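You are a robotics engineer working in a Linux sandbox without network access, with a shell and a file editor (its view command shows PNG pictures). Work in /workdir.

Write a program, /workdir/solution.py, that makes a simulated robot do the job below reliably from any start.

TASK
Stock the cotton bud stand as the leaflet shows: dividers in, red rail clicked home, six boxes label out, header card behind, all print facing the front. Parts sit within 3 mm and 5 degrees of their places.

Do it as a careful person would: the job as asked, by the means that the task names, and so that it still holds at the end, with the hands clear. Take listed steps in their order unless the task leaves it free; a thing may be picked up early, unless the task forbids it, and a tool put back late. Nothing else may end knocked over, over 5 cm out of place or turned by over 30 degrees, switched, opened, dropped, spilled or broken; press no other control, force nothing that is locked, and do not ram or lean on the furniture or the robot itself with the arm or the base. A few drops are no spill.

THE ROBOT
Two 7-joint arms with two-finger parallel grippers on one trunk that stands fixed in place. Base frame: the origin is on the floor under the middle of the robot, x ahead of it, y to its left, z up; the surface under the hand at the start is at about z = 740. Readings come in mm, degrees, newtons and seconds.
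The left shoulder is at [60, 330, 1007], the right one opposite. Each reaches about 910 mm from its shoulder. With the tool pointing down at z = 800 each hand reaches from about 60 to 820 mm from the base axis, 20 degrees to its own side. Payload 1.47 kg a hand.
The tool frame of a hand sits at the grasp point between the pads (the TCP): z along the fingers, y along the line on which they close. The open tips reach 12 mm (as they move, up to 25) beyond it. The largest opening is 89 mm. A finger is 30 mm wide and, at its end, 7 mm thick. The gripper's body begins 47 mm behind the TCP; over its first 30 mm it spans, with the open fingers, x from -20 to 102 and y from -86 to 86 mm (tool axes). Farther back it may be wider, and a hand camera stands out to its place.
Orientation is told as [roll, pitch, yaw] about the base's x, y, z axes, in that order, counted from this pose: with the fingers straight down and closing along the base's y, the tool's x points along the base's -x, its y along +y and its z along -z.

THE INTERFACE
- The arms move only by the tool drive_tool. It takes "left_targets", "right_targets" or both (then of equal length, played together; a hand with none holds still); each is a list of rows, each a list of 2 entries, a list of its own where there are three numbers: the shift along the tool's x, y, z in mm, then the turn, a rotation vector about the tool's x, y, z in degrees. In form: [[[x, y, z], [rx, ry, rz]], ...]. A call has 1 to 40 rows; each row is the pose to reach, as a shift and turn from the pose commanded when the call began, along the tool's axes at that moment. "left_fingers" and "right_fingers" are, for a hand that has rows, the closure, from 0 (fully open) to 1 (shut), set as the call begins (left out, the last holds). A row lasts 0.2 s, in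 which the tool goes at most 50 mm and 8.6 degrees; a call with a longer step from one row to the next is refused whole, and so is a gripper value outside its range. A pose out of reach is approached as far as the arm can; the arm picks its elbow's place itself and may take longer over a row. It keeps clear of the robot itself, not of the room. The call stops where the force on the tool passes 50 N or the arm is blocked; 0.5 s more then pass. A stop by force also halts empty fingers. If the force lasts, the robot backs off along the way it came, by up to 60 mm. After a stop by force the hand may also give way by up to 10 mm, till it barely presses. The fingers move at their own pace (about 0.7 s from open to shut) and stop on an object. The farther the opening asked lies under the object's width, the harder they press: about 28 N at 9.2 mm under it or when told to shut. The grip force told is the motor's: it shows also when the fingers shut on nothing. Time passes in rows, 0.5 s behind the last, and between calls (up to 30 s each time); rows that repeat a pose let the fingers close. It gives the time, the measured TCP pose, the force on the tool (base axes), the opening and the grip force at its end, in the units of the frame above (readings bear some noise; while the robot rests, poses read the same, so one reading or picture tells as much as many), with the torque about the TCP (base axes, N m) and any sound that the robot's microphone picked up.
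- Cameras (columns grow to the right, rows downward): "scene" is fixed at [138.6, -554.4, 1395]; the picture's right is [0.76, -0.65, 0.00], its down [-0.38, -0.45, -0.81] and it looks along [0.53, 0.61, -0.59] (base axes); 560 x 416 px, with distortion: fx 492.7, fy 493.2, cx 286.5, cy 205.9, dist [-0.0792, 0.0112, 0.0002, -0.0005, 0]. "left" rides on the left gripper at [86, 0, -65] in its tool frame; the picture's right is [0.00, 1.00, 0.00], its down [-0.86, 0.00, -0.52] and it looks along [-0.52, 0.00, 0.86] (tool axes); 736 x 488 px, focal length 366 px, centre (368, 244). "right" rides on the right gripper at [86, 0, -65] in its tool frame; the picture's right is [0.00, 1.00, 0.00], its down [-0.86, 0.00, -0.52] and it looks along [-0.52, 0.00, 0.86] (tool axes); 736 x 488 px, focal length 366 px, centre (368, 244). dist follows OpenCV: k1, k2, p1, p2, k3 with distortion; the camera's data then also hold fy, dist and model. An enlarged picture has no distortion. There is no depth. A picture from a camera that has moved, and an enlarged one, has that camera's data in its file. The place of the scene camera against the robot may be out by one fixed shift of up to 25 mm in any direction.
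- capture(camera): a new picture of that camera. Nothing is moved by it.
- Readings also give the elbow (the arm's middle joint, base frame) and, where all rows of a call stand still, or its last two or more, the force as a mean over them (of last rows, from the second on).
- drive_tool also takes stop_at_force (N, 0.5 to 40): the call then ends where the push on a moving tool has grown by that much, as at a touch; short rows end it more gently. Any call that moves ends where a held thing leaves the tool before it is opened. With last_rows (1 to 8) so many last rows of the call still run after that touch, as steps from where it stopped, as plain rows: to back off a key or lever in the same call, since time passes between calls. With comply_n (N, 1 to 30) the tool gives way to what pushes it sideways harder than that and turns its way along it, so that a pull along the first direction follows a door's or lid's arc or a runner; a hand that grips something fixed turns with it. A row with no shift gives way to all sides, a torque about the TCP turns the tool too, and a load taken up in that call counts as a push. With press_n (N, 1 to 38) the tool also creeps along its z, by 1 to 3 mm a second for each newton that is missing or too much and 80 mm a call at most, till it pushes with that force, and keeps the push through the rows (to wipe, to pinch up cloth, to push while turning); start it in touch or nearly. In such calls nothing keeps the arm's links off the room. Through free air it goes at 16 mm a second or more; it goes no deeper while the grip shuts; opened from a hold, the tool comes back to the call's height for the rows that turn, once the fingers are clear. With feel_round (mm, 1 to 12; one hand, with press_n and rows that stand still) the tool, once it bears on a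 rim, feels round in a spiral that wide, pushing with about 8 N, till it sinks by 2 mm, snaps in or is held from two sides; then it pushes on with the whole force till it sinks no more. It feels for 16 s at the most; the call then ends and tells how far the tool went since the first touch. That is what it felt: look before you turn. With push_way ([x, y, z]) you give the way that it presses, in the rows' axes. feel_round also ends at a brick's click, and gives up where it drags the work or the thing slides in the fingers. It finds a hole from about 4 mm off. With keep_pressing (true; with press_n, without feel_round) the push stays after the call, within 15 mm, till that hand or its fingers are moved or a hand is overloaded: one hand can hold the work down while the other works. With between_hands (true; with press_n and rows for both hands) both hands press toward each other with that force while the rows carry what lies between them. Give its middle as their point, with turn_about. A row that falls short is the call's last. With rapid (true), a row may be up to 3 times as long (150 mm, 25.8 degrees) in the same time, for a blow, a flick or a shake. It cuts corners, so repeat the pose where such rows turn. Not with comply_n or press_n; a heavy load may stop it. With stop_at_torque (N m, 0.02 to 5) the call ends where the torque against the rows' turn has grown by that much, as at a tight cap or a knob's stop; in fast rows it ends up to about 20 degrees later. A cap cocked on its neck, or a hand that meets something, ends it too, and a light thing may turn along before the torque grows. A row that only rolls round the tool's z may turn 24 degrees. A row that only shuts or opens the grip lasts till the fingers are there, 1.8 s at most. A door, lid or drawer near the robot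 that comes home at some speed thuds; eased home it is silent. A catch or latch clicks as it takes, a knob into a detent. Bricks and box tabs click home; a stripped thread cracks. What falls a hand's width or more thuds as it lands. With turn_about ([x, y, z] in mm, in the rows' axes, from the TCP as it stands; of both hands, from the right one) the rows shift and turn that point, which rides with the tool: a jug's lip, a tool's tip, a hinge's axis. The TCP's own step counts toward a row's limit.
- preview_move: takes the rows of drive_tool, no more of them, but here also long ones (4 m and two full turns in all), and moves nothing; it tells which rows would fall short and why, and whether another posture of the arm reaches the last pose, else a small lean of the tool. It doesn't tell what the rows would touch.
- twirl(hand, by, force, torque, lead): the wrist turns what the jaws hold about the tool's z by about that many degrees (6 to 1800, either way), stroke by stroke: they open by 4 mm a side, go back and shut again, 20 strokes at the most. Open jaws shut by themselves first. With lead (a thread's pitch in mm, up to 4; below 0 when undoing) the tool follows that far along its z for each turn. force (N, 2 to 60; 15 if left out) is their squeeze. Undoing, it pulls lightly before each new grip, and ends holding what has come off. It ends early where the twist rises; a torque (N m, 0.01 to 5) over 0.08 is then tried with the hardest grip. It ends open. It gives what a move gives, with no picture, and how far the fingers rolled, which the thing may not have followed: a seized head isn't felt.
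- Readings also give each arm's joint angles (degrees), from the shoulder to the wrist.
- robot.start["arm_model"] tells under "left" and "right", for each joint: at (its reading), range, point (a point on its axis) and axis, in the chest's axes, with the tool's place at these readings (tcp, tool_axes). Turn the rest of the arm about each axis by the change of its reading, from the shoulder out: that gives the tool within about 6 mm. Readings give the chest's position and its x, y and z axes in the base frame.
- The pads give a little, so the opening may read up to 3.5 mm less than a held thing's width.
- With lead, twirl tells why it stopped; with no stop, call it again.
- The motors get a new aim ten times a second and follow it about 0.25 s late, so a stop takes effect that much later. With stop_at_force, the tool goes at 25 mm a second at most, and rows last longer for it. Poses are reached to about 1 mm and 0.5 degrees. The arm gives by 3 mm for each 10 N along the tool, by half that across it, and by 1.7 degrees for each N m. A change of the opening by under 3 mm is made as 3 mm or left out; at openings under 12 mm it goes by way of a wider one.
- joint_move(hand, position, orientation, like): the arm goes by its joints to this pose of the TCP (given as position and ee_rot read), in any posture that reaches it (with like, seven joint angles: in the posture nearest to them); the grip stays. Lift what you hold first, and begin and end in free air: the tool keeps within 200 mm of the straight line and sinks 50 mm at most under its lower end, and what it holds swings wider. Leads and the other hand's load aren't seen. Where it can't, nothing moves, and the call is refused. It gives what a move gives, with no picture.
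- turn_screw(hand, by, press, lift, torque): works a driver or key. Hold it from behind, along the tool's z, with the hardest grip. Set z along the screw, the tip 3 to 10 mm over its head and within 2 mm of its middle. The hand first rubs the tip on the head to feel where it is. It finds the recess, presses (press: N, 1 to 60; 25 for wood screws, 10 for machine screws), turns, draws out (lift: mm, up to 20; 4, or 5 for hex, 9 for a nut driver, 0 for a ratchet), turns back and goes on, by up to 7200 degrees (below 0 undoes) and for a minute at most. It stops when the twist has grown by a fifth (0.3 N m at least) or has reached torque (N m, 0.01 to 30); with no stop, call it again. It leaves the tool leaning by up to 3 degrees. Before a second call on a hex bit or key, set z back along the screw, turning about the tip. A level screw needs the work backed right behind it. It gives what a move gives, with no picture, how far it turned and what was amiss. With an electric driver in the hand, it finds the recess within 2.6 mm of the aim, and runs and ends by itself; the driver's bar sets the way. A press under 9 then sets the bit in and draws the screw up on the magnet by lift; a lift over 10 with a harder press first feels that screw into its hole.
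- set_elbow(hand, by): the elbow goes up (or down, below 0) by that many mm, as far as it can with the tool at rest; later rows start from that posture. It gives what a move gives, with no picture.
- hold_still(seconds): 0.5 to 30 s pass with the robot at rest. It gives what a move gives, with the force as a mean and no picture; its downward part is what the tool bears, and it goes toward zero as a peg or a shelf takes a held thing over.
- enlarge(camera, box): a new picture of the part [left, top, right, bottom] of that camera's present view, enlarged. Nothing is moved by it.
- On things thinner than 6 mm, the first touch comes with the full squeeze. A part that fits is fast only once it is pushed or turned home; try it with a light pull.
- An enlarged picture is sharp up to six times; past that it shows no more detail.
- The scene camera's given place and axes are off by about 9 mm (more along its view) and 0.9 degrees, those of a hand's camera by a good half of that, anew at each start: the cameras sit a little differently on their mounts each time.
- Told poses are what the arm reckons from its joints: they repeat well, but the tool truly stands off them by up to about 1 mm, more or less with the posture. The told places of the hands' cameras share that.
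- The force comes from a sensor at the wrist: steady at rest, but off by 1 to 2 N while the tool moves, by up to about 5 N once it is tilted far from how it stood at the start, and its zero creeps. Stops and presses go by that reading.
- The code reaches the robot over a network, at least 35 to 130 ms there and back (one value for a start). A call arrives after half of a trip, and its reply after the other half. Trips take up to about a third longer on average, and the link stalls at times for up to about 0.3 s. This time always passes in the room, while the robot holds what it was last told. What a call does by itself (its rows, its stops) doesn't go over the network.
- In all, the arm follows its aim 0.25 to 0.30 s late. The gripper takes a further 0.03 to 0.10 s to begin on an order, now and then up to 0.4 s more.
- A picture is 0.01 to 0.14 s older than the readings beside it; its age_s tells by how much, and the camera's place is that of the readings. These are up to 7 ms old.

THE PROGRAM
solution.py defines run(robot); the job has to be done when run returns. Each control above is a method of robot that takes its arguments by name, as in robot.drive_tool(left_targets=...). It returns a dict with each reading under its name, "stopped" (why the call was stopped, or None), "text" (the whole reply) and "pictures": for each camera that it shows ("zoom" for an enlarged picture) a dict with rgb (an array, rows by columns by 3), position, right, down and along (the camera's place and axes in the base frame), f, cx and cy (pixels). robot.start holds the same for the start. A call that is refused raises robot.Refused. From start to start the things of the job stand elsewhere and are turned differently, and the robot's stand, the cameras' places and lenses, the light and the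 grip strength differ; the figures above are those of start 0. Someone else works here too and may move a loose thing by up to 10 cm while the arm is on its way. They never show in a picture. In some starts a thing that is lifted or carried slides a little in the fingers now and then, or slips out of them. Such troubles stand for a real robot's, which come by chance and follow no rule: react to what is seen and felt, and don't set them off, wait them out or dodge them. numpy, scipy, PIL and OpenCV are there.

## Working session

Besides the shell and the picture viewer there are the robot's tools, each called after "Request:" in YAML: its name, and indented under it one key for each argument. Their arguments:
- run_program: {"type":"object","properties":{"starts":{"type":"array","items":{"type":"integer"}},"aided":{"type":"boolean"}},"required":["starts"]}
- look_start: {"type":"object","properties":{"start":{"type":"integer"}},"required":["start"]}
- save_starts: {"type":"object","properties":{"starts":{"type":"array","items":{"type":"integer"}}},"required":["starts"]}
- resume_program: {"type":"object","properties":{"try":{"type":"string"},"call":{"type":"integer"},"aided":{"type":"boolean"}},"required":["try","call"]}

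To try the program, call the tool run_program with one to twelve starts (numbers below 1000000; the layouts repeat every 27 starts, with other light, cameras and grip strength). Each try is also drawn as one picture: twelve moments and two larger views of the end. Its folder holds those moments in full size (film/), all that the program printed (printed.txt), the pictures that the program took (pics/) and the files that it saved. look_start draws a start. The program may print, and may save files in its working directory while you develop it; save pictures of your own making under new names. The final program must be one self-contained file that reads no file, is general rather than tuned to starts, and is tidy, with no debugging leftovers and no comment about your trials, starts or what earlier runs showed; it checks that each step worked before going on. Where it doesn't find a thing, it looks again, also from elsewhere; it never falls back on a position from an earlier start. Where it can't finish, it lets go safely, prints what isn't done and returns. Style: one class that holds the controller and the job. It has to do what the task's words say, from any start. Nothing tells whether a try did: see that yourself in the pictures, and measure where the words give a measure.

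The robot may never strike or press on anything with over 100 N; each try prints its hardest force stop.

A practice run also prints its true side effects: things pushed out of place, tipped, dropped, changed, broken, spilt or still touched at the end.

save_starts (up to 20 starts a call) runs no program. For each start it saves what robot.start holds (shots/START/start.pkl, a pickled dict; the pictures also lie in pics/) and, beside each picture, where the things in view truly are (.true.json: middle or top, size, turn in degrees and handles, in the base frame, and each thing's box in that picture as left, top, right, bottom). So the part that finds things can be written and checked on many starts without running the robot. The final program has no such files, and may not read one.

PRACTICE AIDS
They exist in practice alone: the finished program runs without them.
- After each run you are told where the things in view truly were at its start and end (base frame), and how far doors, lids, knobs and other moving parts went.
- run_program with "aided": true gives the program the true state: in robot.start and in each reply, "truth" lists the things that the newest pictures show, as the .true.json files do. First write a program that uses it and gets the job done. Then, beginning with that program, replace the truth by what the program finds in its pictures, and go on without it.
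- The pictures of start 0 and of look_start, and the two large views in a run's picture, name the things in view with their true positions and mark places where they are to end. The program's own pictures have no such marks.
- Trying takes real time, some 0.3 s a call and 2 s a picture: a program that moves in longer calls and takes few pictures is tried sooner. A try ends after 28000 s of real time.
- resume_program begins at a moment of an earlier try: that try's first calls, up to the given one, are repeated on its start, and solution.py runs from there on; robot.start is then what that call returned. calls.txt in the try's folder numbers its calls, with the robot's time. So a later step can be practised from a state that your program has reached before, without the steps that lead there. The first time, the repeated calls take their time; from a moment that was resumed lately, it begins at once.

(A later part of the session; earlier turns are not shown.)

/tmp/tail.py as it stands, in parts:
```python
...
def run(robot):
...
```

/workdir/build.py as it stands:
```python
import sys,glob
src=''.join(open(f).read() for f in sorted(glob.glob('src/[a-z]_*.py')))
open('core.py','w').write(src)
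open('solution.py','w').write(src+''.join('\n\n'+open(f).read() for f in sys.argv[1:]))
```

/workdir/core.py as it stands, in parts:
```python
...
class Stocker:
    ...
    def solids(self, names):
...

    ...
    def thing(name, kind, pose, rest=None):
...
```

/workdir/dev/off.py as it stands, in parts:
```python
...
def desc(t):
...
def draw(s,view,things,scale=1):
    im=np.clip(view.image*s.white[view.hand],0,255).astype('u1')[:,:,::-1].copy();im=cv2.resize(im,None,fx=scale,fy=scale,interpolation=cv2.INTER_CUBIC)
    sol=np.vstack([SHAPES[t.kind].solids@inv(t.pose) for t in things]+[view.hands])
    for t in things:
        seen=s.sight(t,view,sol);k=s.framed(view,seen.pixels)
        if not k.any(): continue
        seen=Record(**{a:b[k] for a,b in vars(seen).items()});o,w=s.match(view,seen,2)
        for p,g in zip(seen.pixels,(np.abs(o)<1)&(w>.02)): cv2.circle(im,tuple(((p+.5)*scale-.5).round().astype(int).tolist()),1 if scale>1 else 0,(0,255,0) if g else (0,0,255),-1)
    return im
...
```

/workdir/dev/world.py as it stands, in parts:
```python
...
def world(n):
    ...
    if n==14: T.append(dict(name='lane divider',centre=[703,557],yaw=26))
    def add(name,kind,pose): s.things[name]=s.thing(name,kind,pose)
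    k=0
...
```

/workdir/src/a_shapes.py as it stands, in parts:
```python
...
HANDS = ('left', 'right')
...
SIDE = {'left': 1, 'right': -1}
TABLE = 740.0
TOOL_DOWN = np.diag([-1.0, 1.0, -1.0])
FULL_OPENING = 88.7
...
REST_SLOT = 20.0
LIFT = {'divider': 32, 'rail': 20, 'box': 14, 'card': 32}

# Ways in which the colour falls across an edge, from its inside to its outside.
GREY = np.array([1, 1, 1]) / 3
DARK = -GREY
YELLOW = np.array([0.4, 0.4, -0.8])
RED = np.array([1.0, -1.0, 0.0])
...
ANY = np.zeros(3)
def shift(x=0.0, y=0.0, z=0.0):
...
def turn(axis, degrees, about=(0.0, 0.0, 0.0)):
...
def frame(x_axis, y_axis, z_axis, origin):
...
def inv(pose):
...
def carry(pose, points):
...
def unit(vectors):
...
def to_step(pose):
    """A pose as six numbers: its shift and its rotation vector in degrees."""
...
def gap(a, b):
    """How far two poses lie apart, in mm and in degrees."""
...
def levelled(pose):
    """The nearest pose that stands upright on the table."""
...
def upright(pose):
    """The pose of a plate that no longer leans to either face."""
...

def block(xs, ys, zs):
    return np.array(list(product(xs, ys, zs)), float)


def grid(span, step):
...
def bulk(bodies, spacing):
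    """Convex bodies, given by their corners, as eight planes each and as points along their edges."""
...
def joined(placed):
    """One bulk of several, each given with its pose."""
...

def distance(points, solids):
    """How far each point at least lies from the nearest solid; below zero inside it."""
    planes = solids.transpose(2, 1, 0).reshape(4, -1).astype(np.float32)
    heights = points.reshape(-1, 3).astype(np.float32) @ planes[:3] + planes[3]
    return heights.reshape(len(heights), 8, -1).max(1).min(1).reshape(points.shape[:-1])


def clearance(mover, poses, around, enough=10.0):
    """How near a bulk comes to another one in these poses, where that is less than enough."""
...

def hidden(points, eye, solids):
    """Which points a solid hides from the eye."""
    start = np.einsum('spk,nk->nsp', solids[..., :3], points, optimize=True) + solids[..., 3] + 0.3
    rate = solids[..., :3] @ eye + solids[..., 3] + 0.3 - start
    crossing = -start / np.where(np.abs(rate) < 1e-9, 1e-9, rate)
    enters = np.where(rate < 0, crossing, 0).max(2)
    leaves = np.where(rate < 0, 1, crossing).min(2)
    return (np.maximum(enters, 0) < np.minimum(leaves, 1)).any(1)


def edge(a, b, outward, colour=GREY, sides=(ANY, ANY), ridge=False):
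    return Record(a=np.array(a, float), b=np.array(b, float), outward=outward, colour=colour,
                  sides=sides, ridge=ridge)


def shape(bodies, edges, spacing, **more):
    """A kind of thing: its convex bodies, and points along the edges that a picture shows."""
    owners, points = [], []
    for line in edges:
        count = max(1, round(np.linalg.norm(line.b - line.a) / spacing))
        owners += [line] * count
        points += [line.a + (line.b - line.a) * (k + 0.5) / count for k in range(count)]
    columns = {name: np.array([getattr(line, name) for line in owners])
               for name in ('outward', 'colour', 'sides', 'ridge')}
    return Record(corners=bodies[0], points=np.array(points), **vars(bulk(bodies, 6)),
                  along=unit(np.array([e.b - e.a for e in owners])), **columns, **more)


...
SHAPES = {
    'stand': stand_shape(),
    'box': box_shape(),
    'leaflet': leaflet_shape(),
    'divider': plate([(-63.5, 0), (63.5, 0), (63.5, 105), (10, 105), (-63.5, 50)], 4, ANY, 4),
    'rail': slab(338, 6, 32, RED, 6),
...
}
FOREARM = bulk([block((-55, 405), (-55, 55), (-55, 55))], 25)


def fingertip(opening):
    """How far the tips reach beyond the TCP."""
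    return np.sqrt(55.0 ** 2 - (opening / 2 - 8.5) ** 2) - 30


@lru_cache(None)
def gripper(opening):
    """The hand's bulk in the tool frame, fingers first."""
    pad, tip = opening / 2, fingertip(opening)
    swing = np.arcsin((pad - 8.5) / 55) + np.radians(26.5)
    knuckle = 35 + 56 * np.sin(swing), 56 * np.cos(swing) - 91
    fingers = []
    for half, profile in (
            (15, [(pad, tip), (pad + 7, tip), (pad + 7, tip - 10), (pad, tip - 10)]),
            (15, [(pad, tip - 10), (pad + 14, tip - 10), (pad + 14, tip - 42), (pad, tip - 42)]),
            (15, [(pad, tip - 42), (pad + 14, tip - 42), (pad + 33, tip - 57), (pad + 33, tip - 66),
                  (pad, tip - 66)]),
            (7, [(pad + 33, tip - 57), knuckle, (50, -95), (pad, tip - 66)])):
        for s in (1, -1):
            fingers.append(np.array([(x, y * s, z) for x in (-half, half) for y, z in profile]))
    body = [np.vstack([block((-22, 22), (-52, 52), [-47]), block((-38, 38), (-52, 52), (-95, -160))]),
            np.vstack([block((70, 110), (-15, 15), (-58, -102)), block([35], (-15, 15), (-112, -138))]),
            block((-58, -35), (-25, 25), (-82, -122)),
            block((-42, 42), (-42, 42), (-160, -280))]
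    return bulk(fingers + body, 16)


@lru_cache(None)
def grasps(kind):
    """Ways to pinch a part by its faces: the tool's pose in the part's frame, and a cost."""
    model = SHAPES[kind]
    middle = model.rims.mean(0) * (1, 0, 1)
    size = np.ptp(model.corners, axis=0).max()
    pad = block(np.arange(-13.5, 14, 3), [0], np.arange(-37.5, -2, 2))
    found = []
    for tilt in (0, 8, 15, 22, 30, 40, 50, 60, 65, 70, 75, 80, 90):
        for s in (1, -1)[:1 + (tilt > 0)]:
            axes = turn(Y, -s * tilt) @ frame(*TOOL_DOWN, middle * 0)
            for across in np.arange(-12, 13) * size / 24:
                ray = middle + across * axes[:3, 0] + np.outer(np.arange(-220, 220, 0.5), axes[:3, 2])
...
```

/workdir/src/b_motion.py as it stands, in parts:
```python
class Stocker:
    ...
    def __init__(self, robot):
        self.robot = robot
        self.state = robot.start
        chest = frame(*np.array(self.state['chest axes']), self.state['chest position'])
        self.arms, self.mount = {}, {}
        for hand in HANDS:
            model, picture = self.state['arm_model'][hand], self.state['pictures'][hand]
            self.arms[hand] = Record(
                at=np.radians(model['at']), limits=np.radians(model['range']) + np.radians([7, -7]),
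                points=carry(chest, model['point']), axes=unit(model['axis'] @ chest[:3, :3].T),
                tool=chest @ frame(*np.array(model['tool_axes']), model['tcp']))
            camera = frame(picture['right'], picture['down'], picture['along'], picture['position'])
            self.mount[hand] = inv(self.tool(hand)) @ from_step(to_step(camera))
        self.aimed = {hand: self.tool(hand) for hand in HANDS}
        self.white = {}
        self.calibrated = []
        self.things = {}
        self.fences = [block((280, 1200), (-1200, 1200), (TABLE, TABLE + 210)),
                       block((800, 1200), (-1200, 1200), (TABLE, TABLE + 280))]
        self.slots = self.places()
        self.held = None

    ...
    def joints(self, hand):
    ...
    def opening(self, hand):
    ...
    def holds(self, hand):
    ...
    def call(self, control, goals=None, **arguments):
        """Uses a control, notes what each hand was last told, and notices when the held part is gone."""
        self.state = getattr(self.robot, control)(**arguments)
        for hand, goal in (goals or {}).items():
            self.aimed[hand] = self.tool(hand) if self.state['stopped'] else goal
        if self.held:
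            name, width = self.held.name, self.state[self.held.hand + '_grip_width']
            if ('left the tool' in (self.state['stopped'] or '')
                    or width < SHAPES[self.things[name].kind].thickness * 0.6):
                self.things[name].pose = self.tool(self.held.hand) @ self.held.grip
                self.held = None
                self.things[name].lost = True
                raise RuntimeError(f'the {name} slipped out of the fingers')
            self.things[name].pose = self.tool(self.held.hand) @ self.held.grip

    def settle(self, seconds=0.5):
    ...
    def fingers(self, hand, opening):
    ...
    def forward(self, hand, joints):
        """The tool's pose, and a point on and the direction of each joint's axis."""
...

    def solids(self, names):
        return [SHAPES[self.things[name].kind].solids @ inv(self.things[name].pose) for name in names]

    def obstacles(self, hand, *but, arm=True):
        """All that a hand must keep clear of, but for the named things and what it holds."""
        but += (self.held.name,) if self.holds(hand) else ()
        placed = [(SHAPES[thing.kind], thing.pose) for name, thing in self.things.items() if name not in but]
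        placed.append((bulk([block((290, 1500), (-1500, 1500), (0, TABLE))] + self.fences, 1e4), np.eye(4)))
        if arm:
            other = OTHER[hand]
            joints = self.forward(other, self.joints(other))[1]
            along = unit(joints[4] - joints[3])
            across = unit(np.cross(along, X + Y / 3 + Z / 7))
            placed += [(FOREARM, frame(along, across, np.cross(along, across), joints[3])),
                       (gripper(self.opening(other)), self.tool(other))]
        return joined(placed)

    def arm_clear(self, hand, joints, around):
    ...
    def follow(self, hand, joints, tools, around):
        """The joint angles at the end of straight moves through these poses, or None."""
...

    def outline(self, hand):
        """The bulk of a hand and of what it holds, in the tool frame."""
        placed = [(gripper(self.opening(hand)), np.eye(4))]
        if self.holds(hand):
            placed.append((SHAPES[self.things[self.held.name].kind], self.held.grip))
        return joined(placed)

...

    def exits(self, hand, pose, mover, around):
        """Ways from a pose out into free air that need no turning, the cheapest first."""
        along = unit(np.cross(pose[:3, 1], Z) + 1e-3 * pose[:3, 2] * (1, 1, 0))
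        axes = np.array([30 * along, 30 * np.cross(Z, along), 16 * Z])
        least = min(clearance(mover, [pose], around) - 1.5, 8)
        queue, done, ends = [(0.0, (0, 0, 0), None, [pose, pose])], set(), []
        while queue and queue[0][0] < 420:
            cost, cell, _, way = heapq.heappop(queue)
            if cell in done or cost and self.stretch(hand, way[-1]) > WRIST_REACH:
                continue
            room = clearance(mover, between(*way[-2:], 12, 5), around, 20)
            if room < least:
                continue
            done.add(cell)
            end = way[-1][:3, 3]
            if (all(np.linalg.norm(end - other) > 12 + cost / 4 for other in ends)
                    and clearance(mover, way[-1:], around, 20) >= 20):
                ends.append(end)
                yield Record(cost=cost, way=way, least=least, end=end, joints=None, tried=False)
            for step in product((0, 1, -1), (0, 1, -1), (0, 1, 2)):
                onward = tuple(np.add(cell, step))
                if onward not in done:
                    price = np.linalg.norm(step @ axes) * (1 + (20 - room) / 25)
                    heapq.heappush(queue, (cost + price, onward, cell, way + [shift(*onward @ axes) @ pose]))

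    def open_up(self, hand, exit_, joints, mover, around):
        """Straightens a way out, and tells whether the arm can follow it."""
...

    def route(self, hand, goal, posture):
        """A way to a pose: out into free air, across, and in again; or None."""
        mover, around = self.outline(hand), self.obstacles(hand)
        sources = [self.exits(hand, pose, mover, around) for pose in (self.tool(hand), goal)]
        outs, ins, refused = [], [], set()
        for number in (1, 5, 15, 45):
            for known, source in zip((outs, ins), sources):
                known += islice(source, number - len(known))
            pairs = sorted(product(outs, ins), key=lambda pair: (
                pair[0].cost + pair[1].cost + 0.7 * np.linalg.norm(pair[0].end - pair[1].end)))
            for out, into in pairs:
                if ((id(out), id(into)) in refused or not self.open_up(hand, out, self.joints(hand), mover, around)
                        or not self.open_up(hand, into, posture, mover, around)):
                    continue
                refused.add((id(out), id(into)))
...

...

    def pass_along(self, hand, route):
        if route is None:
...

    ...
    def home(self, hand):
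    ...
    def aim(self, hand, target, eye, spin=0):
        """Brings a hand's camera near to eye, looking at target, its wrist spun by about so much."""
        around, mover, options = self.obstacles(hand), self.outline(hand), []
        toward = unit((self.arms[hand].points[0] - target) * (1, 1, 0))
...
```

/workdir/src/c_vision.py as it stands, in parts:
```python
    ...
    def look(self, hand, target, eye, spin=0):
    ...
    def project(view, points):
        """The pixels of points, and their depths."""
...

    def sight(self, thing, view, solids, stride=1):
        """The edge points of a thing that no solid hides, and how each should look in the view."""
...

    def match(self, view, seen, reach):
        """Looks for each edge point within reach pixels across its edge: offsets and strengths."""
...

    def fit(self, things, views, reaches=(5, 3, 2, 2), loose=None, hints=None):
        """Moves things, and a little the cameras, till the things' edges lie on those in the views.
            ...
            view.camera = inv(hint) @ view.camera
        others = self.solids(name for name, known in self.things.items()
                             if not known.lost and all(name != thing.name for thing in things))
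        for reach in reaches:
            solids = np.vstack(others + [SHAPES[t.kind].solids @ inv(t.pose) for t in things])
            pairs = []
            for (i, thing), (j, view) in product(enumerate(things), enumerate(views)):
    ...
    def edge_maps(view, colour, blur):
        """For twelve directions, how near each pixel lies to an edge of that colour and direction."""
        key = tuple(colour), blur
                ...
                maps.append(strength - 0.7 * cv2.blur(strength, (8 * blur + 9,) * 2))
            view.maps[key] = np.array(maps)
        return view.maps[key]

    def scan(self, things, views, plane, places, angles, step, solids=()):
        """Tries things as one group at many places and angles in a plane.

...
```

View /tmp/a.png

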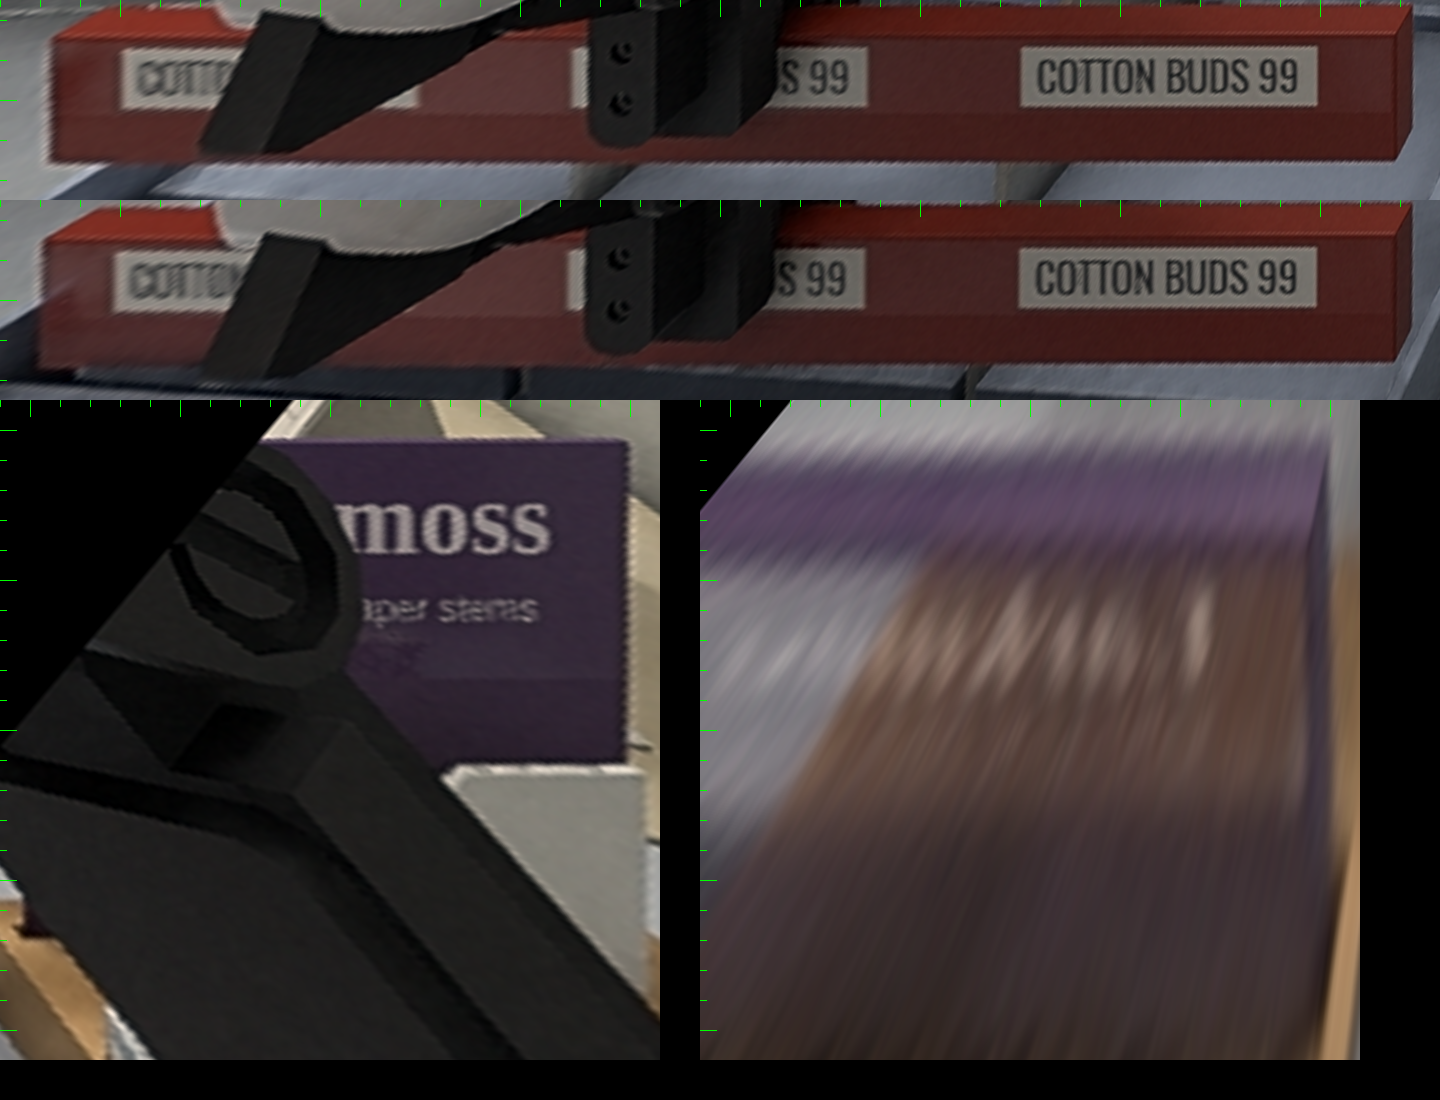

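```bash
cd /workdir; cp -r src /tmp/src_v029; mkdir -p old; cp -r src old/src_029; python - <<'E'
import re
p='src/a_shapes.py';s=open(p).read()
def rep(a,b,cnt=1):
    global s
    assert s.count(a)>=1,a
    s=s.replace(a,b)
rep('''LIFT = {'divider': 32, 'rail': 20, 'box': 14, 'card': 32}
''','''LIFT = {'divider': 32, 'rail': 20, 'box': 14, 'card': 32}

# How far a fit may move a camera (mm, degrees), or a thing that may lie anyhow.
FIXED, LOOSE = (1e-3, 1e-3), (1.0, 0.15)
FREE = np.full(6, 4.0)
''')
rep('''def block(xs, ys, zs):''','''def moved(thing, move=np.eye(4), **changes):
    """A copy of a thing, or of any record with a pose."""
    return Record(**{**vars(thing), 'pose': move @ thing.pose, **changes})


def centre(thing):
    return carry(thing.pose, thing.model.middle)


def block(xs, ys, zs):''')
a=s.index('def hidden(');b=s.index('def edge(')
s=s[:a]+'''def hidden(points, eye, solids):
    """Which points a solid hides from the eye."""
    planes = solids.transpose(1, 0, 2).reshape(-1, 4)
    start = (planes[:, :3] @ points.T + planes[:, 3:] + 0.3).astype(np.float32)
    rate = (planes[:, :3] @ eye + planes[:, 3] + 0.3).astype(np.float32)[:, None] - start
    crossing = -start / np.where(np.abs(rate) < 1e-6, 1e-6, rate)
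    enters = np.where(rate < 0, crossing, 0).reshape(8, len(solids), -1).max(0)
    leaves = np.where(rate < 0, 1, crossing).reshape(8, len(solids), -1).min(0)
    return (np.maximum(enters, 0) < np.minimum(leaves, 1)).any(0)


'''+s[b:]
rep('''    return Record(corners=bodies[0], points=np.array(points), **vars(bulk(bodies, 6)),
                  along=unit(np.array([e.b - e.a for e in owners])), **columns, **more)''',
'''    return Record(corners=bodies[0], middle=bodies[0].mean(0), points=np.array(points),
                  along=unit(np.array([e.b - e.a for e in owners])),
                  **vars(bulk(bodies, 6)), **columns, **more)''')
rep('''FOREARM = bulk''','''FOREARM = bulk''')
rep('''def fingertip(opening):''','''def stocked(parts):
    """The shape of the stand with parts in it, each given by its shape and its pose in the stand."""
    placed = [(SHAPES['stand'], np.eye(4))] + parts
    whole = {**vars(SHAPES['stand']), **vars(joined(placed))}
    whole['points'] = np.vstack([carry(pose, each.points) for each, pose in placed])
    for name in ('outward', 'along', 'sides'):
        whole[name] = np.concatenate([getattr(each, name) @ pose[:3, :3].T for each, pose in placed])
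    for name in ('colour', 'ridge'):
        whole[name] = np.concatenate([getattr(each, name) for each, _ in placed])
    return Record(**whole)


def fingertip(opening):''')
a=s.index('@lru_cache(None)\ndef grasps')
s=s[:a]+'''@lru_cache(None)
def grasps(kind, anyhow=False):
    """Ways to pinch a part: the tool's pose in the part's frame, the width held, and a cost.

    The fingers take the faces and come from above. Anyhow, they come from all sides, and they may
    also take the upper and the lower edge; the divider's edges only near its low end.
    """
    model, found = SHAPES[kind], []
    middle, size = model.rims.mean(0) * (1, 0, 1), np.ptp(model.corners, axis=0).max()
    rims = bulk([model.corners], 1).rims
    pad = block(np.arange(-13.5, 14, 3), [0], np.arange(-37, 0, 2))
    tilts = np.array([8, 15, 22, 30, 40, 50, 60, 65, 70, 75, 80, 90])
    tilts = np.arange(0, 360, 15) if anyhow else np.r_[0, tilts, -tilts]
    edgewise = turn(Y, -18.4 * (kind == 'divider')) @ turn(X, 90)
    for closing, tilt, across in product([np.eye(4), edgewise][:1 + anyhow], tilts, np.arange(-12, 13)):
        axes = closing @ turn(Y, tilt) @ frame(*TOOL_DOWN, 0 * X)
        ray = middle + across * size / 24 * axes[:3, 0] + np.outer(np.arange(-220, 220, 0.25), axes[:3, 2])
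        inside = ray[distance(ray, model.solids) <= 0]
        depths = (10, 12, 15, 18, 26, 34, 42) + (model.thickness - 0.5,) * (closing is edgewise)
        for entry, depth in product(inside[:1], depths):
            tips = shift(*entry) @ axes @ shift(z=depth)
            touched = pad[distance(carry(tips, pad), model.solids) <= 0]
            own = carry(inv(tips), rims)
            held = own[(np.abs(own[:, 0]) < 15) & (own[:, 2] < 0), 1]
            if len(touched) < (20 if closing is edgewise else 28) or not len(held) or np.ptp(held) > 80:
                continue
            width = round(np.ptp(held))
            lever = np.linalg.norm(np.cross(carry(inv(tips), middle) - touched.mean(0), tips[2, :3])[1])
            cost = lever / np.sqrt(touched.var(0).sum()) / 4 + 45 / len(touched) + 20 / depth
            for spin in (0, 180):
                tool = tips @ shift(0, (held.max() + held.min()) / 2, -fingertip(width)) @ turn(Z, spin)
                found.append(Record(tool=tool, depth=depth, width=width, cost=cost))
    return found
'''
open(p,'w').write(s)
E
cat > t.py <<'E'
exec(open('src/a_shapes.py').read())
import time,collections
for k in ('box','rail','divider','card'):
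    for a in (False,True):
        t=time.time();G=grasps(k,a);print(k,a,len(G),round(time.time()-t,1),collections.Counter(g.width for g in G).most_common(9))
E
python t.py
```

```text
box False 8294 0.6 [(43, 8294)]
box True 16040 1.1 [(76, 8040), (43, 8000)]
rail False 5450 0.4 [(6, 5450)]
rail True 10856 0.8 [(6, 5504), (32, 5352)]
divider False 8198 0.6 [(4, 8198)]
divider True 8510 0.8 [(4, 7860), (74, 108), (70, 92), (77, 80), (75, 66), (79, 60), (71, 60), (67, 56), (76, 40)]
card False 8666 0.6 [(4, 8666)]
card True 8328 0.8 [(4, 8328)]
```

```bash
cd /workdir; python - <<'E'
def edit(p):
    global s,path
    path=p;s=open(p).read()
def rep(a,b):
    global s
    assert s.count(a)>=1,a
    s=s.replace(a,b)
def save(): open(path,'w').write(s)
edit('src/a_shapes.py')
rep('''            lever = np.linalg.norm(np.cross(carry(inv(tips), middle) - touched.mean(0), tips[2, :3])[1])
''','''            lever = np.linalg.norm((carry(tips, touched.mean(0)) - middle) * (1, anyhow, anyhow))
''')
rep('''def edge(a, b, outward, colour=GREY, sides=(ANY, ANY), ridge=False):
    return Record(a=np.array(a, float), b=np.array(b, float), outward=outward, colour=colour,
                  sides=sides, ridge=ridge)''','''def edge(a, b, outward, colour=GREY, sides=(ANY, ANY), ridge=False):
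    """A line on a thing: a step in colour, or a ridge; sides are the normals of the faces that meet in it."""
    return Record(a=np.array(a, float), b=np.array(b, float), outward=outward, colour=colour,
                  sides=sides, ridge=ridge)''')
save()
edit('src/c_vision.py')
a=s.index('    def sight(');b=s.index('    def match(')
s=s[:a]+'''    def screens(self, group):
        """The solids of all known things that are not in a group."""
        names = [thing.name for thing in group]
        return solids_of(thing for thing in self.things.values() if not thing.lost and thing.name not in names)

    def sight(self, thing, view, solids, stride=1):
        """The edge points of a thing that no solid hides, and how each should look in the view.

        Where both faces of an edge show, the one that looks more upward is the brighter one; but
        not on a dark thing.
        """
        model, eye, axes = thing.model, view.camera[:3, 3], thing.pose[:3, :3]
        local, sides, colour = model.points[::stride], model.sides[::stride], model.colour[::stride]
        crease = ((sides * (carry(inv(thing.pose), eye) - local)[:, None]).sum(2) > 0).all(1)
        across = sides[:, 1] - sides[:, 0]
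        fall = np.sign((-across @ axes[2]).round(1)) * (colour != DARK).any(1)
        outward = np.where(crease[:, None], across * fall[:, None], model.outward[::stride])
        points = carry(thing.pose, local)
        (pixels, along, across), (depth, _, _) = self.project(view, points + 0.1 * np.array(
            [0 * local, model.along[::stride], outward]) @ axes.T)
        along, across, least = along - pixels, across - pixels, 0.015 * view.f / depth
        normal = unit(along[:, ::-1] * (-1, 1))
        facing = (normal * across).sum(1)
        keep = (depth > 20) & (np.linalg.norm(along, axis=1) > least) & (np.abs(facing) > least)
        keep[keep] = ~hidden(points[keep], eye, solids)
        return Record(local=local[keep], points=points[keep], pixels=pixels[keep],
                      normal=(normal * np.sign(facing)[:, None])[keep], ridge=model.ridge[::stride][keep],
                      colour=np.where(crease[:, None], GREY, colour)[keep])

'''+s[b:]
rep('''        others = self.solids(name for name, known in self.things.items()
                             if not known.lost and all(name != thing.name for thing in things))
        for reach in reaches:
            solids = np.vstack(others + [SHAPES[t.kind].solids @ inv(t.pose) for t in things])
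''','''        others = self.screens(things)
        for reach in reaches:
            solids = np.vstack([others, solids_of(things)])
''')
rep('''            view.maps[key] = np.array(maps)
''','''            view.maps[key] = (np.array(maps) * 120).round().astype(np.int8)
''')
rep('''to an edge of that colour and direction."""''','''to an edge of that colour and direction, up to 120."""''')
a=s.index('    def scan(')
s=s[:a]+'''    def scan(self, things, views, plane, places, angles, step, solids=np.zeros((0, 8, 4))):
        """Tries things as one group at many places and angles in a plane.

        Gives, for the best angles at the best places, a score and the move that brings them there.
        """
        found, middle = [], places.mean(0)
        offsets = (places - middle) @ plane[:3, :2].T
        for angle in angles:
            group = [moved(thing, plane @ shift(*middle) @ turn(Z, angle) @ inv(plane)) for thing in things]
            blocking = np.vstack([solids_of(group), solids])
            total, inside, count = np.zeros(len(places)), np.zeros(len(places)), 0
            for thing, view in product(group, views):
                stride = round(np.sqrt(len(thing.model.points)) / 5)
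                seen = self.sight(thing, view, np.vstack([blocking, view.hands]), stride)
                range_to = np.linalg.norm(carry(plane, (*middle, 0)) - view.camera[:3, 3])
                blur = min((1, 2, 3, 5, 8), key=lambda b: abs(b - 0.7 * step * view.f / range_to))
                x, y, z = (np.float32(carry(inv(view.camera), seen.points).T[..., None])
                           + np.float32((offsets @ view.camera[:3, :3]).T[:, None]))
                scale, (rows, columns) = np.float32(view.f) / np.maximum(z, 1), view.image.shape[:2]
                u, v = ((w * scale + np.float32(c + 0.5)).astype(np.int32) for w, c in zip((x, y), view.centre))
                framed = (u > 4) & (u < columns - 5) & (v > 4) & (v < rows - 5)
                way = np.round(np.degrees(np.arctan2(*seen.normal.T[::-1])) / 30).astype(np.int32) % 12
                cells = ((way[:, None] * rows + v) * columns + u) * framed
                for colour in set(map(tuple, seen.colour)):
                    own = (seen.colour == colour).all(1)
                    total += (self.edge_maps(view, np.array(colour), blur).take(cells[own]) * framed[own]).sum(0)
                inside += framed.sum(0)
                count += len(way)
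            scores = total / np.maximum(inside, 0.5 * count + 1)
            best = np.argmax(scores)
            found.append((scores[best], plane @ shift(*places[best]) @ turn(Z, angle) @ inv(plane)))
        scores = np.array([score for score, _ in found])
        peaks = scores == ndimage.maximum_filter1d(scores, 5, mode='nearest')
        return sorted((hit for hit, peak in zip(found, peaks) if peak), key=lambda hit: -hit[0])[:3]
'''
save()
edit('src/a_shapes.py')
rep('''def distance(points, solids):''','''def solids_of(things):
    return np.vstack([np.zeros((0, 8, 4))] + [thing.model.solids @ inv(thing.pose) for thing in things])


def distance(points, solids):''')
rep('''reshape(8, len(solids), -1).max(0)''','''reshape(8, len(solids), len(points)).max(0)''')
rep('''reshape(8, len(solids), -1).min(0)''','''reshape(8, len(solids), len(points)).min(0)''')
save()

edit('src/b_motion.py')
rep('''        if self.held:
            name, width = self.held.name, self.state[self.held.hand + '_grip_width']
            if ('left the tool' in (self.state['stopped'] or '')
                    or width < SHAPES[self.things[name].kind].thickness * 0.6):
                self.things[name].pose = self.tool(self.held.hand) @ self.held.grip
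                self.held = None
                self.things[name].lost = True
                raise RuntimeError(f'the {name} slipped out of the fingers')
            self.things[name].pose = self.tool(self.held.hand) @ self.held.grip
''','''        if self.held:
            hand, part, grasp = self.held.hand, self.held.part, self.held.grasp
            part.pose = self.tool(hand) @ inv(grasp.tool)
            if ('left the tool' in (self.state['stopped'] or '')
                    or self.state[hand + '_grip_width'] < grasp.width * 0.6):
                self.held, part.lost = None, True
                raise RuntimeError(f'the {part.name} slipped out of the fingers')
''')
rep('''    def solids(self, names):
        return [SHAPES[self.things[name].kind].solids @ inv(self.things[name].pose) for name in names]

''','')
rep('''        but += (self.held.name,) if self.holds(hand) else ()
        placed = [(SHAPES[thing.kind], thing.pose) for name, thing in self.things.items() if name not in but]
''','''        but += (self.held.part.name,) if self.holds(hand) else ()
        placed = [(thing.model, thing.pose) for thing in self.things.values()
                  if thing.name not in but and not thing.lost]
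''')
a=s.index('    def outline(');b=s.index('    def exits(')
s=s[:a]+'''    def traveller(self, hand):
        """A hand as it is about to set out: its pose, its posture, and its bulk with that of its load."""
        load = [(self.held.part.model, inv(self.held.grasp.tool))] if self.holds(hand) else []
        return Record(hand=hand, pose=self.tool(hand), joints=self.joints(hand), loaded=bool(load),
                      bulk=joined([(gripper(self.opening(hand)), np.eye(4))] + load))

    def sweep(self, hand, first, last, loaded=False):
        """The tool's poses between two postures; a load goes straight, and turns about the vertical."""
        shares = np.linspace(0, 1, int(np.abs(last - first).max() / 0.06) + 2)
        tools = [self.forward(hand, first + share * (last - first))[0] for share in shares]
        if not loaded:
            return tools
        spin = sum(to_step(b @ inv(a))[5] for a, b in zip(tools, tools[1:]))
        tilt, way = to_step(inv(turn(Z, spin) @ tools[0]) @ tools[-1])[3:], (tools[-1] - tools[0])[:3, 3]
        shares = np.linspace(0, 1, int(max(np.linalg.norm(way) / 20, (abs(spin) + np.linalg.norm(tilt)) / 6)) + 2)
        return [shift(*way * t) @ turn(Z, spin * t, tools[0][:3, 3]) @ tools[0] @ turn(tilt, t) for t in shares]

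'''+s[b:]
a=s.index('    def route(');b=s.index('    def pass_along(')
s=s[:a]+'''    def route(self, traveller, goal, posture, around):
        """A way to a pose: out into free air, across, and in again; or None."""
        hand, mover = traveller.hand, traveller.bulk
        sources = [self.exits(hand, pose, mover, around) for pose in (traveller.pose, goal)]
        outs, ins, refused = [], [], set()
        for number in (1, 5, 15, 45):
            for known, source in zip((outs, ins), sources):
                known += islice(source, number - len(known))
            pairs = sorted(product(outs, ins), key=lambda pair: (
                pair[0].cost + pair[1].cost + 0.7 * np.linalg.norm(pair[0].end - pair[1].end)))
            for out, into in pairs:
                if ((id(out), id(into)) in refused or not self.open_up(hand, out, traveller.joints, mover, around)
                        or not self.open_up(hand, into, posture, mover, around)):
                    continue
                refused.add((id(out), id(into)))
                tools = self.sweep(hand, out.joints, into.joints, traveller.loaded)
                order = np.argsort((np.arange(len(tools)) + 2) % 5, kind='stable')
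                if any(clearance(mover, [tools[i]], around, 17) < 17 for i in order):
                    continue
                if (self.follow(hand, out.joints, tools, around) is not None if traveller.loaded else all(
                        self.arm_clear(hand, joints, around) for joints in np.linspace(out.joints, into.joints, 12))):
                    return Record(out=out, into=into, tools=tools)
        return None

    def travel(self, hand, goal, posture):
        """Takes a hand and its load to a pose, by way of its home where there is no direct route."""
        if max(gap(self.tool(hand), goal)) < 2:
            return
        around = self.obstacles(hand)
        route = self.route(self.traveller(hand), goal, posture, around)
        if route is None:
            self.pass_along(hand, self.route(self.traveller(hand), *self.home(hand), around))
            route = self.route(self.traveller(hand), goal, posture, around)
        self.pass_along(hand, route)

'''+s[b:]
rep("around, mover, options = self.obstacles(hand), self.outline(hand), []","around, mover, options = self.obstacles(hand), self.traveller(hand).bulk, []")
rep("        self.white = {}\n        self.calibrated = []\n        self.things = {}\n","        self.white, self.calibrated, self.things = {}, [], {}\n")
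save()
E
cat > src/d_finding.py <<'E'

    # ---- Finding things ----

    @staticmethod
    def thing(kind, pose=np.eye(4), name=None, rest=None):
        """A thing that stands on the table, or in a rest."""
        lean = 2.0 if kind in ('divider', 'card', 'rail') else 0.15
        return Record(name=name or kind, kind=kind, model=SHAPES[kind], pose=pose, rest=rest, lost=False,
                      astray=False, count=0, score=0.0, pivot=np.zeros(3),
                      slack=np.array([10, 10, 0.5, lean, 0.15, 5]))

    def group(self, thing):
        """A thing, and with it the rest that it is or stands in, and what else stands in that."""
        rest = thing.rest or thing.name
        return [thing] + [other for other in self.things.values()
                          if other is not thing and rest in (other.name, other.rest)]

    def warm(self, view, points, within):
        """Which points lie, in the view, within so many mm of something wooden, red or yellow."""
        if 'warm' not in view.maps:
            red, _, blue = cv2.split(cv2.blur(view.image, (3, 3)))
            cool = (red - blue < 0.11 * (red + blue + 0.2)).astype(np.uint8)
            view.maps['warm'] = cv2.distanceTransform(cool, cv2.DIST_L2, 3)
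        pixels, depth = self.project(view, points)
        framed = self.framed(view, pixels)
        u, v = (pixels * framed[:, None]).astype(int).T
        return framed & (view.maps['warm'][v, u] < within * view.f / depth)

    def search(self, group, views, area, yaws, mark=None, tries=12):
        """Finds copies of a group of things that stands at the origin, in an area of the table.

        A mark (height, mm) narrows the search to where warm colour shows that near the group's axis.
        """
        hits, plane = [], shift(z=TABLE)
        group = [moved(thing, plane) for thing in group]
        for x, y in product(*(np.arange(low, high, 100) for low, high in area)):
            places = block(np.arange(x, x + 100, 4.0), np.arange(y, y + 100, 4.0), [TABLE + 40])
            aside = [(np.abs(self.project(v, places.mean(0))[0] / v.centre - 1).max(), i) for i, v in enumerate(views)]
            seeing = [views[i] for off, i in sorted(aside)[:2] if off < 1.1]
            if mark and seeing:
                places[:, 2] = TABLE + mark[0]
                places = places[np.any([self.warm(view, places, mark[1]) for view in seeing], axis=0)]
            if seeing and len(places):
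                hits += self.scan(group, seeing, plane, places[:, :2], yaws, 4)
        for view in views:
            view.maps.clear()
        found = [[moved(thing, move) for thing in group] for _, move in sorted(hits, key=lambda hit: -hit[0])[:tries]]
        for copies in found:
            self.fit(copies, views, (6, 4, 3, 2, 2))
        return sorted(found, key=lambda copies: -sum(thing.score for thing in copies))

    def refine(self, group, views, span=9, twist=4, plane=None):
        """Copies of things that stand together, moved by up to span mm if the views show them better so."""
        step = max(1.5, span / 25)
        hits = self.scan(group, views, levelled(group[0].pose) if plane is None else plane, grid(span, step),
                         np.linspace(-twist, twist, 9 if twist < 10 else 25), step, self.screens(group))
        results = []
        for move, bonus in [(np.eye(4), 0.04)] + [(move, 0) for _, move in hits[:2]]:
            copies = [moved(thing, move, slack=np.minimum(thing.slack, (1, 3, 3, 3, 3, 2))) for thing in group]
            self.fit(copies, views, (7, 5, 3, 2, 2))
            results.append((np.average([c.score for c in copies], weights=[c.count + 1 for c in copies]) + bonus, copies))
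        return self.seat(max(results, key=lambda result: result[0])[1], views)

    def seat(self, group, views):
        """Fits once more the parts of a group that stand in a rest, now with their feet in its slots."""
        rests = {thing.name: thing for thing in group}
        parts = [thing for thing in group if thing.rest in rests]
        for part in parts:
            rest = rests[part.rest].pose
            own = inv(rest) @ part.pose
            slot = np.sign(own[1, 3]) * REST_SLOT * (part.rest == 'card rest')
            twist = np.degrees(np.arctan(own[1, 0] / own[0, 0]))
            top = carry(part.pose, part.model.corners.max(0) * Z)
            part.pose = upright(rest @ shift(own[0, 3], slot, own[2, 3]) @ turn(Z, -twist) @ frame(*own[:3, :3].T, 0 * X))
            _, aside, high = carry(inv(part.pose), top)
            part.pose = part.pose @ turn(X, -np.degrees(np.arctan2(aside, high)))
            part.slack = part.slack * (1, 0, 1, 1, 1, 0) + (0, 0.2, 0, 0, 0, 0.1)
        if parts:
            self.fit(group, views, (3, 2, 2))
            for part in parts:
                part.slack = part.slack * (1, 0, 1, 1, 1, 0) + (0, 10, 0, 0, 0, 5)
        return group

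    def calibrate(self, hand, views):
        """Corrects where a camera sits on its hand, from views of the stand; tells if that worked."""
        stand = self.thing('stand', levelled(self.things['stand'].pose))
        stand.slack[2] = 0.3
        hints = [self.scan([stand], [view], stand.pose, grid(28, 2), np.arange(-4, 4.1), 2)[0][1]
                 for view in views]
        correction = self.fit([stand], views, (7, 5, 3, 2, 2), hints=hints)[0].common
        if stand.score < 0.8:
            return False
        self.things['stand'] = stand
        self.mount[hand] = self.mount[hand] @ correction
        return True

    def overview(self, round_):
        """Views of the whole table from both hands, from other places in each round."""
        views = []
        for hand, (ahead, aside, back) in product(HANDS, ((650, 190, (150, -60)), (640, 450, (80, 50)))):
            target = np.array([ahead, aside * SIDE[hand], TABLE])
            eye = target + (-back[0] - 70 * (round_ % 3), (60 * (round_ % 2) - back[1]) * SIDE[hand], 500)
            views.append(self.look(hand, target, eye))
        return views

    def find_stand(self, views):
        found = self.search([self.thing('stand')], views, ((500, 860), (-200, 300)), np.arange(-125, -54, 2.5), tries=4)
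        if not found or found[0][0].score < 0.66:
            raise RuntimeError('the stand is not to be seen')
        self.things['stand'] = found[0][0]

    def calibrate_hands(self):
        middle = carry(self.things['stand'].pose, (0, 0, 40))
        for hand in HANDS:
            places = (-110, (-110, 60, 260)), (-35, (-40, -20, 290)), (35, (-160, 120, 230)), (110, (-80, 20, 270))
            if hand not in self.calibrated:
                views = [self.look(hand, middle, middle + np.multiply(eye, (1, SIDE[hand], 1)), spin)
                         for spin, eye in places]
                if not self.calibrate(hand, views):
                    raise RuntimeError(f'the {hand} camera does not show the stand well')
                self.calibrated.append(hand)
                self.watch(hand)

    def watch(self, hand):
        """Puts a hand beside the stand, out of the other one's way, with the stand in its view."""
        middle = carry(self.things['stand'].pose, (0, 0, 50))
        self.aim(hand, middle, middle + (-230, 330 * SIDE[hand], 310), 180)
        if self.opening(hand) < 80:
            self.fingers(hand, FULL_OPENING)

    def find_parts(self, views):
        """Finds the leaflet, the rests and the parts."""
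        def best(group, area, yaws, mark=None, tries=12):
            found = self.search(group, views, area, yaws, mark, tries)
            if not found or found[0][-1].score < 0.7:
                raise RuntimeError(f'the {group[-1].name} is not to be seen')
            self.things.update({thing.name: thing for thing in self.seat(found[0], views)})

        area, (x, y) = ((360, 960), (-560, 740)), self.things['stand'].pose[:2, 3]
        best([self.thing('leaflet')], ((x + 150, x + 350), (y - 50, y + 150)), np.arange(-110, -69, 4), tries=3)
        boxes = []
        for box, in self.search([self.thing('box', shift(-20))], views, area, np.arange(0, 360, 12), (76, 4), 30):
            if box.score > 0.78 and distance(centre(box), solids_of(boxes + [self.things['stand']])) > 15:
                boxes.append(moved(box, name=f'box {len(boxes) + 1}'))
        if len(boxes) < 6:
            raise RuntimeError('not all boxes are to be seen')
        self.things.update({box.name: box for box in boxes[:6]})
        for kind, name, pose, yaws, mark in (
                ('rail', 'rail', shift(z=5), np.arange(-180, 0, 2), (20, 8)),
                ('card', 'card', shift(0, REST_SLOT, 6), np.arange(0, 360, 4), (30, 35)),
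                ('divider', 'right divider', shift(z=6), np.arange(0, 360, 5), (30, 15))):
            best([self.thing(kind + ' rest'), self.thing(kind, pose, name, kind + ' rest')], area, yaws, mark)
        slot = self.things['card rest'].pose @ shift(0, -REST_SLOT, 6)
        copies = [self.refine([self.thing('divider', slot @ turn(Z, yaw), 'left divider', 'card rest')], views, 3, 1)[0]
                  for yaw in (0, 180)]
        self.things['left divider'] = max(copies, key=lambda copy: copy.score)
        left, right = self.things['card rest'].pose[1, 3] + 140, self.things['divider rest'].pose[1, 3] - 75
        self.fences = [block((280, 1200), (left, 1200), (TABLE, TABLE + 140)),
                       block((280, 1200), (-1200, right), (TABLE, TABLE + 110))]

    def take_stock(self, round_):
        self.things = {}
        views = self.overview(round_)
        self.find_stand(views)
        self.calibrate_hands()
        for view in views:
            view.camera = view.tool @ self.mount[view.hand]
        self.find_parts(views)
E
python build.py; sed -i 's/def add(name,kind,pose): s.things\[name\]=s.thing(name,kind,pose)/def add(name,kind,pose): s.things[name]=s.thing(kind,pose,name,{"divider 1":"card rest","divider 2":"divider rest","card":"card rest","rail":"rail rest"}.get(name))/' dev/world.py; sed -i 's/sol=np.vstack(\[SHAPES\[t.kind\].solids@inv(t.pose) for t in things\]+\[view.hands\])/sol=np.vstack([solids_of(things),view.hands])/' dev/off.py
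export OMP_NUM_THREADS=1 OPENBLAS_NUM_THREADS=1; cat > t.py <<'E'
from dev.off import *
import resource,cProfile,pstats
s,V,T=load('runs/011_start1');views=V[:4]
def f():
    s.find_stand(views)
    for h in HANDS: s.calibrate(h,[v for v in V[4:] if v.hand==h])
    for v in views: v.camera=v.tool@s.mount[v.hand]
    s.find_parts(views)
cProfile.run('f()','/tmp/p');pstats.Stats('/tmp/p').sort_stats('tottime').print_stats(8);print(resource.getrusage(0).ru_maxrss/1e3)
for t in s.things.values(): print(desc(t))
E
python t.py | tail -32 | cut -c1-150
```

```text
         16057036 function calls in 32.886 seconds

   Ordered by: internal time
   List reduced from 214 to 8 due to restriction <8>

   ncalls  tottime  percall  cumtime  percall filename:lineno(function)
      253    9.493    0.038   29.319    0.116 /workdir/core.py:855(scan)
    62986    4.090    0.000    4.924    0.000 /workdir/core.py:175(hidden)
    62986    3.402    0.000   11.714    0.000 /workdir/core.py:731(sight)
   884913    2.414    0.000    2.414    0.000 {method 'reduce' of 'numpy.ufunc' objects}
   112230    0.970    0.000    2.903    0.000 /workdir/core.py:834(edge_maps)
   112230    0.731    0.000    0.731    0.000 {method 'take' of 'numpy.ndarray' objects}
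    64950    0.721    0.000    0.721    0.000 /workdir/core.py:715(project)


363.74
stand [670.6  46.6 739.9] [  0.1  -0.  -83.8] s=0.99 n=3501
leaflet [911.3 116.  740.4] [ -0.   -0.  -87.5] s=0.89 n=169
box 1 [434.6 304.6 740.1] [  0.    0.  -82.5] s=0.92 n=376
box 2 [640.2 325.4 740.1] [ -0.   -0.  -78.5] s=0.91 n=491
box 3 [ 734.9 -261.9  740.3] [ -0.    0.  -58.7] s=0.91 n=559
box 4 [515.4 301.2 740.2] [ 0.   0.  92.1] s=0.90 n=353
box 5 [ 441.  -208.   740.3] [ 0.   0.  80.5] s=0.88 n=301
box 6 [ 627.3 -224.1  740.1] [ -0.1   0.  -86. ] s=0.87 n=565
rail rest [464.9  48.6 740.1] [  0.    0.  -74.7] s=0.80 n=324
rail [465.1  48.2 744.2] [  0.4   0.  -74.7] s=0.93 n=329
card rest [707.1 481.  740.2] [ 0.   0.  21.4] s=0.82 n=177
card [698.8 500.1 745.9] [ 0.5  0.1 21.4] s=0.93 n=134
divider rest [ 589.1 -339.5  739.8] [ -0.   -0.  -12.6] s=0.83 n=247
right divider [ 588.7 -339.3  745.5] [  0.   -0.  -12.6] s=0.94 n=208
left divider [714.  462.6 746.1] [-0.1  0.  21.2] s=0.96 n=210
```

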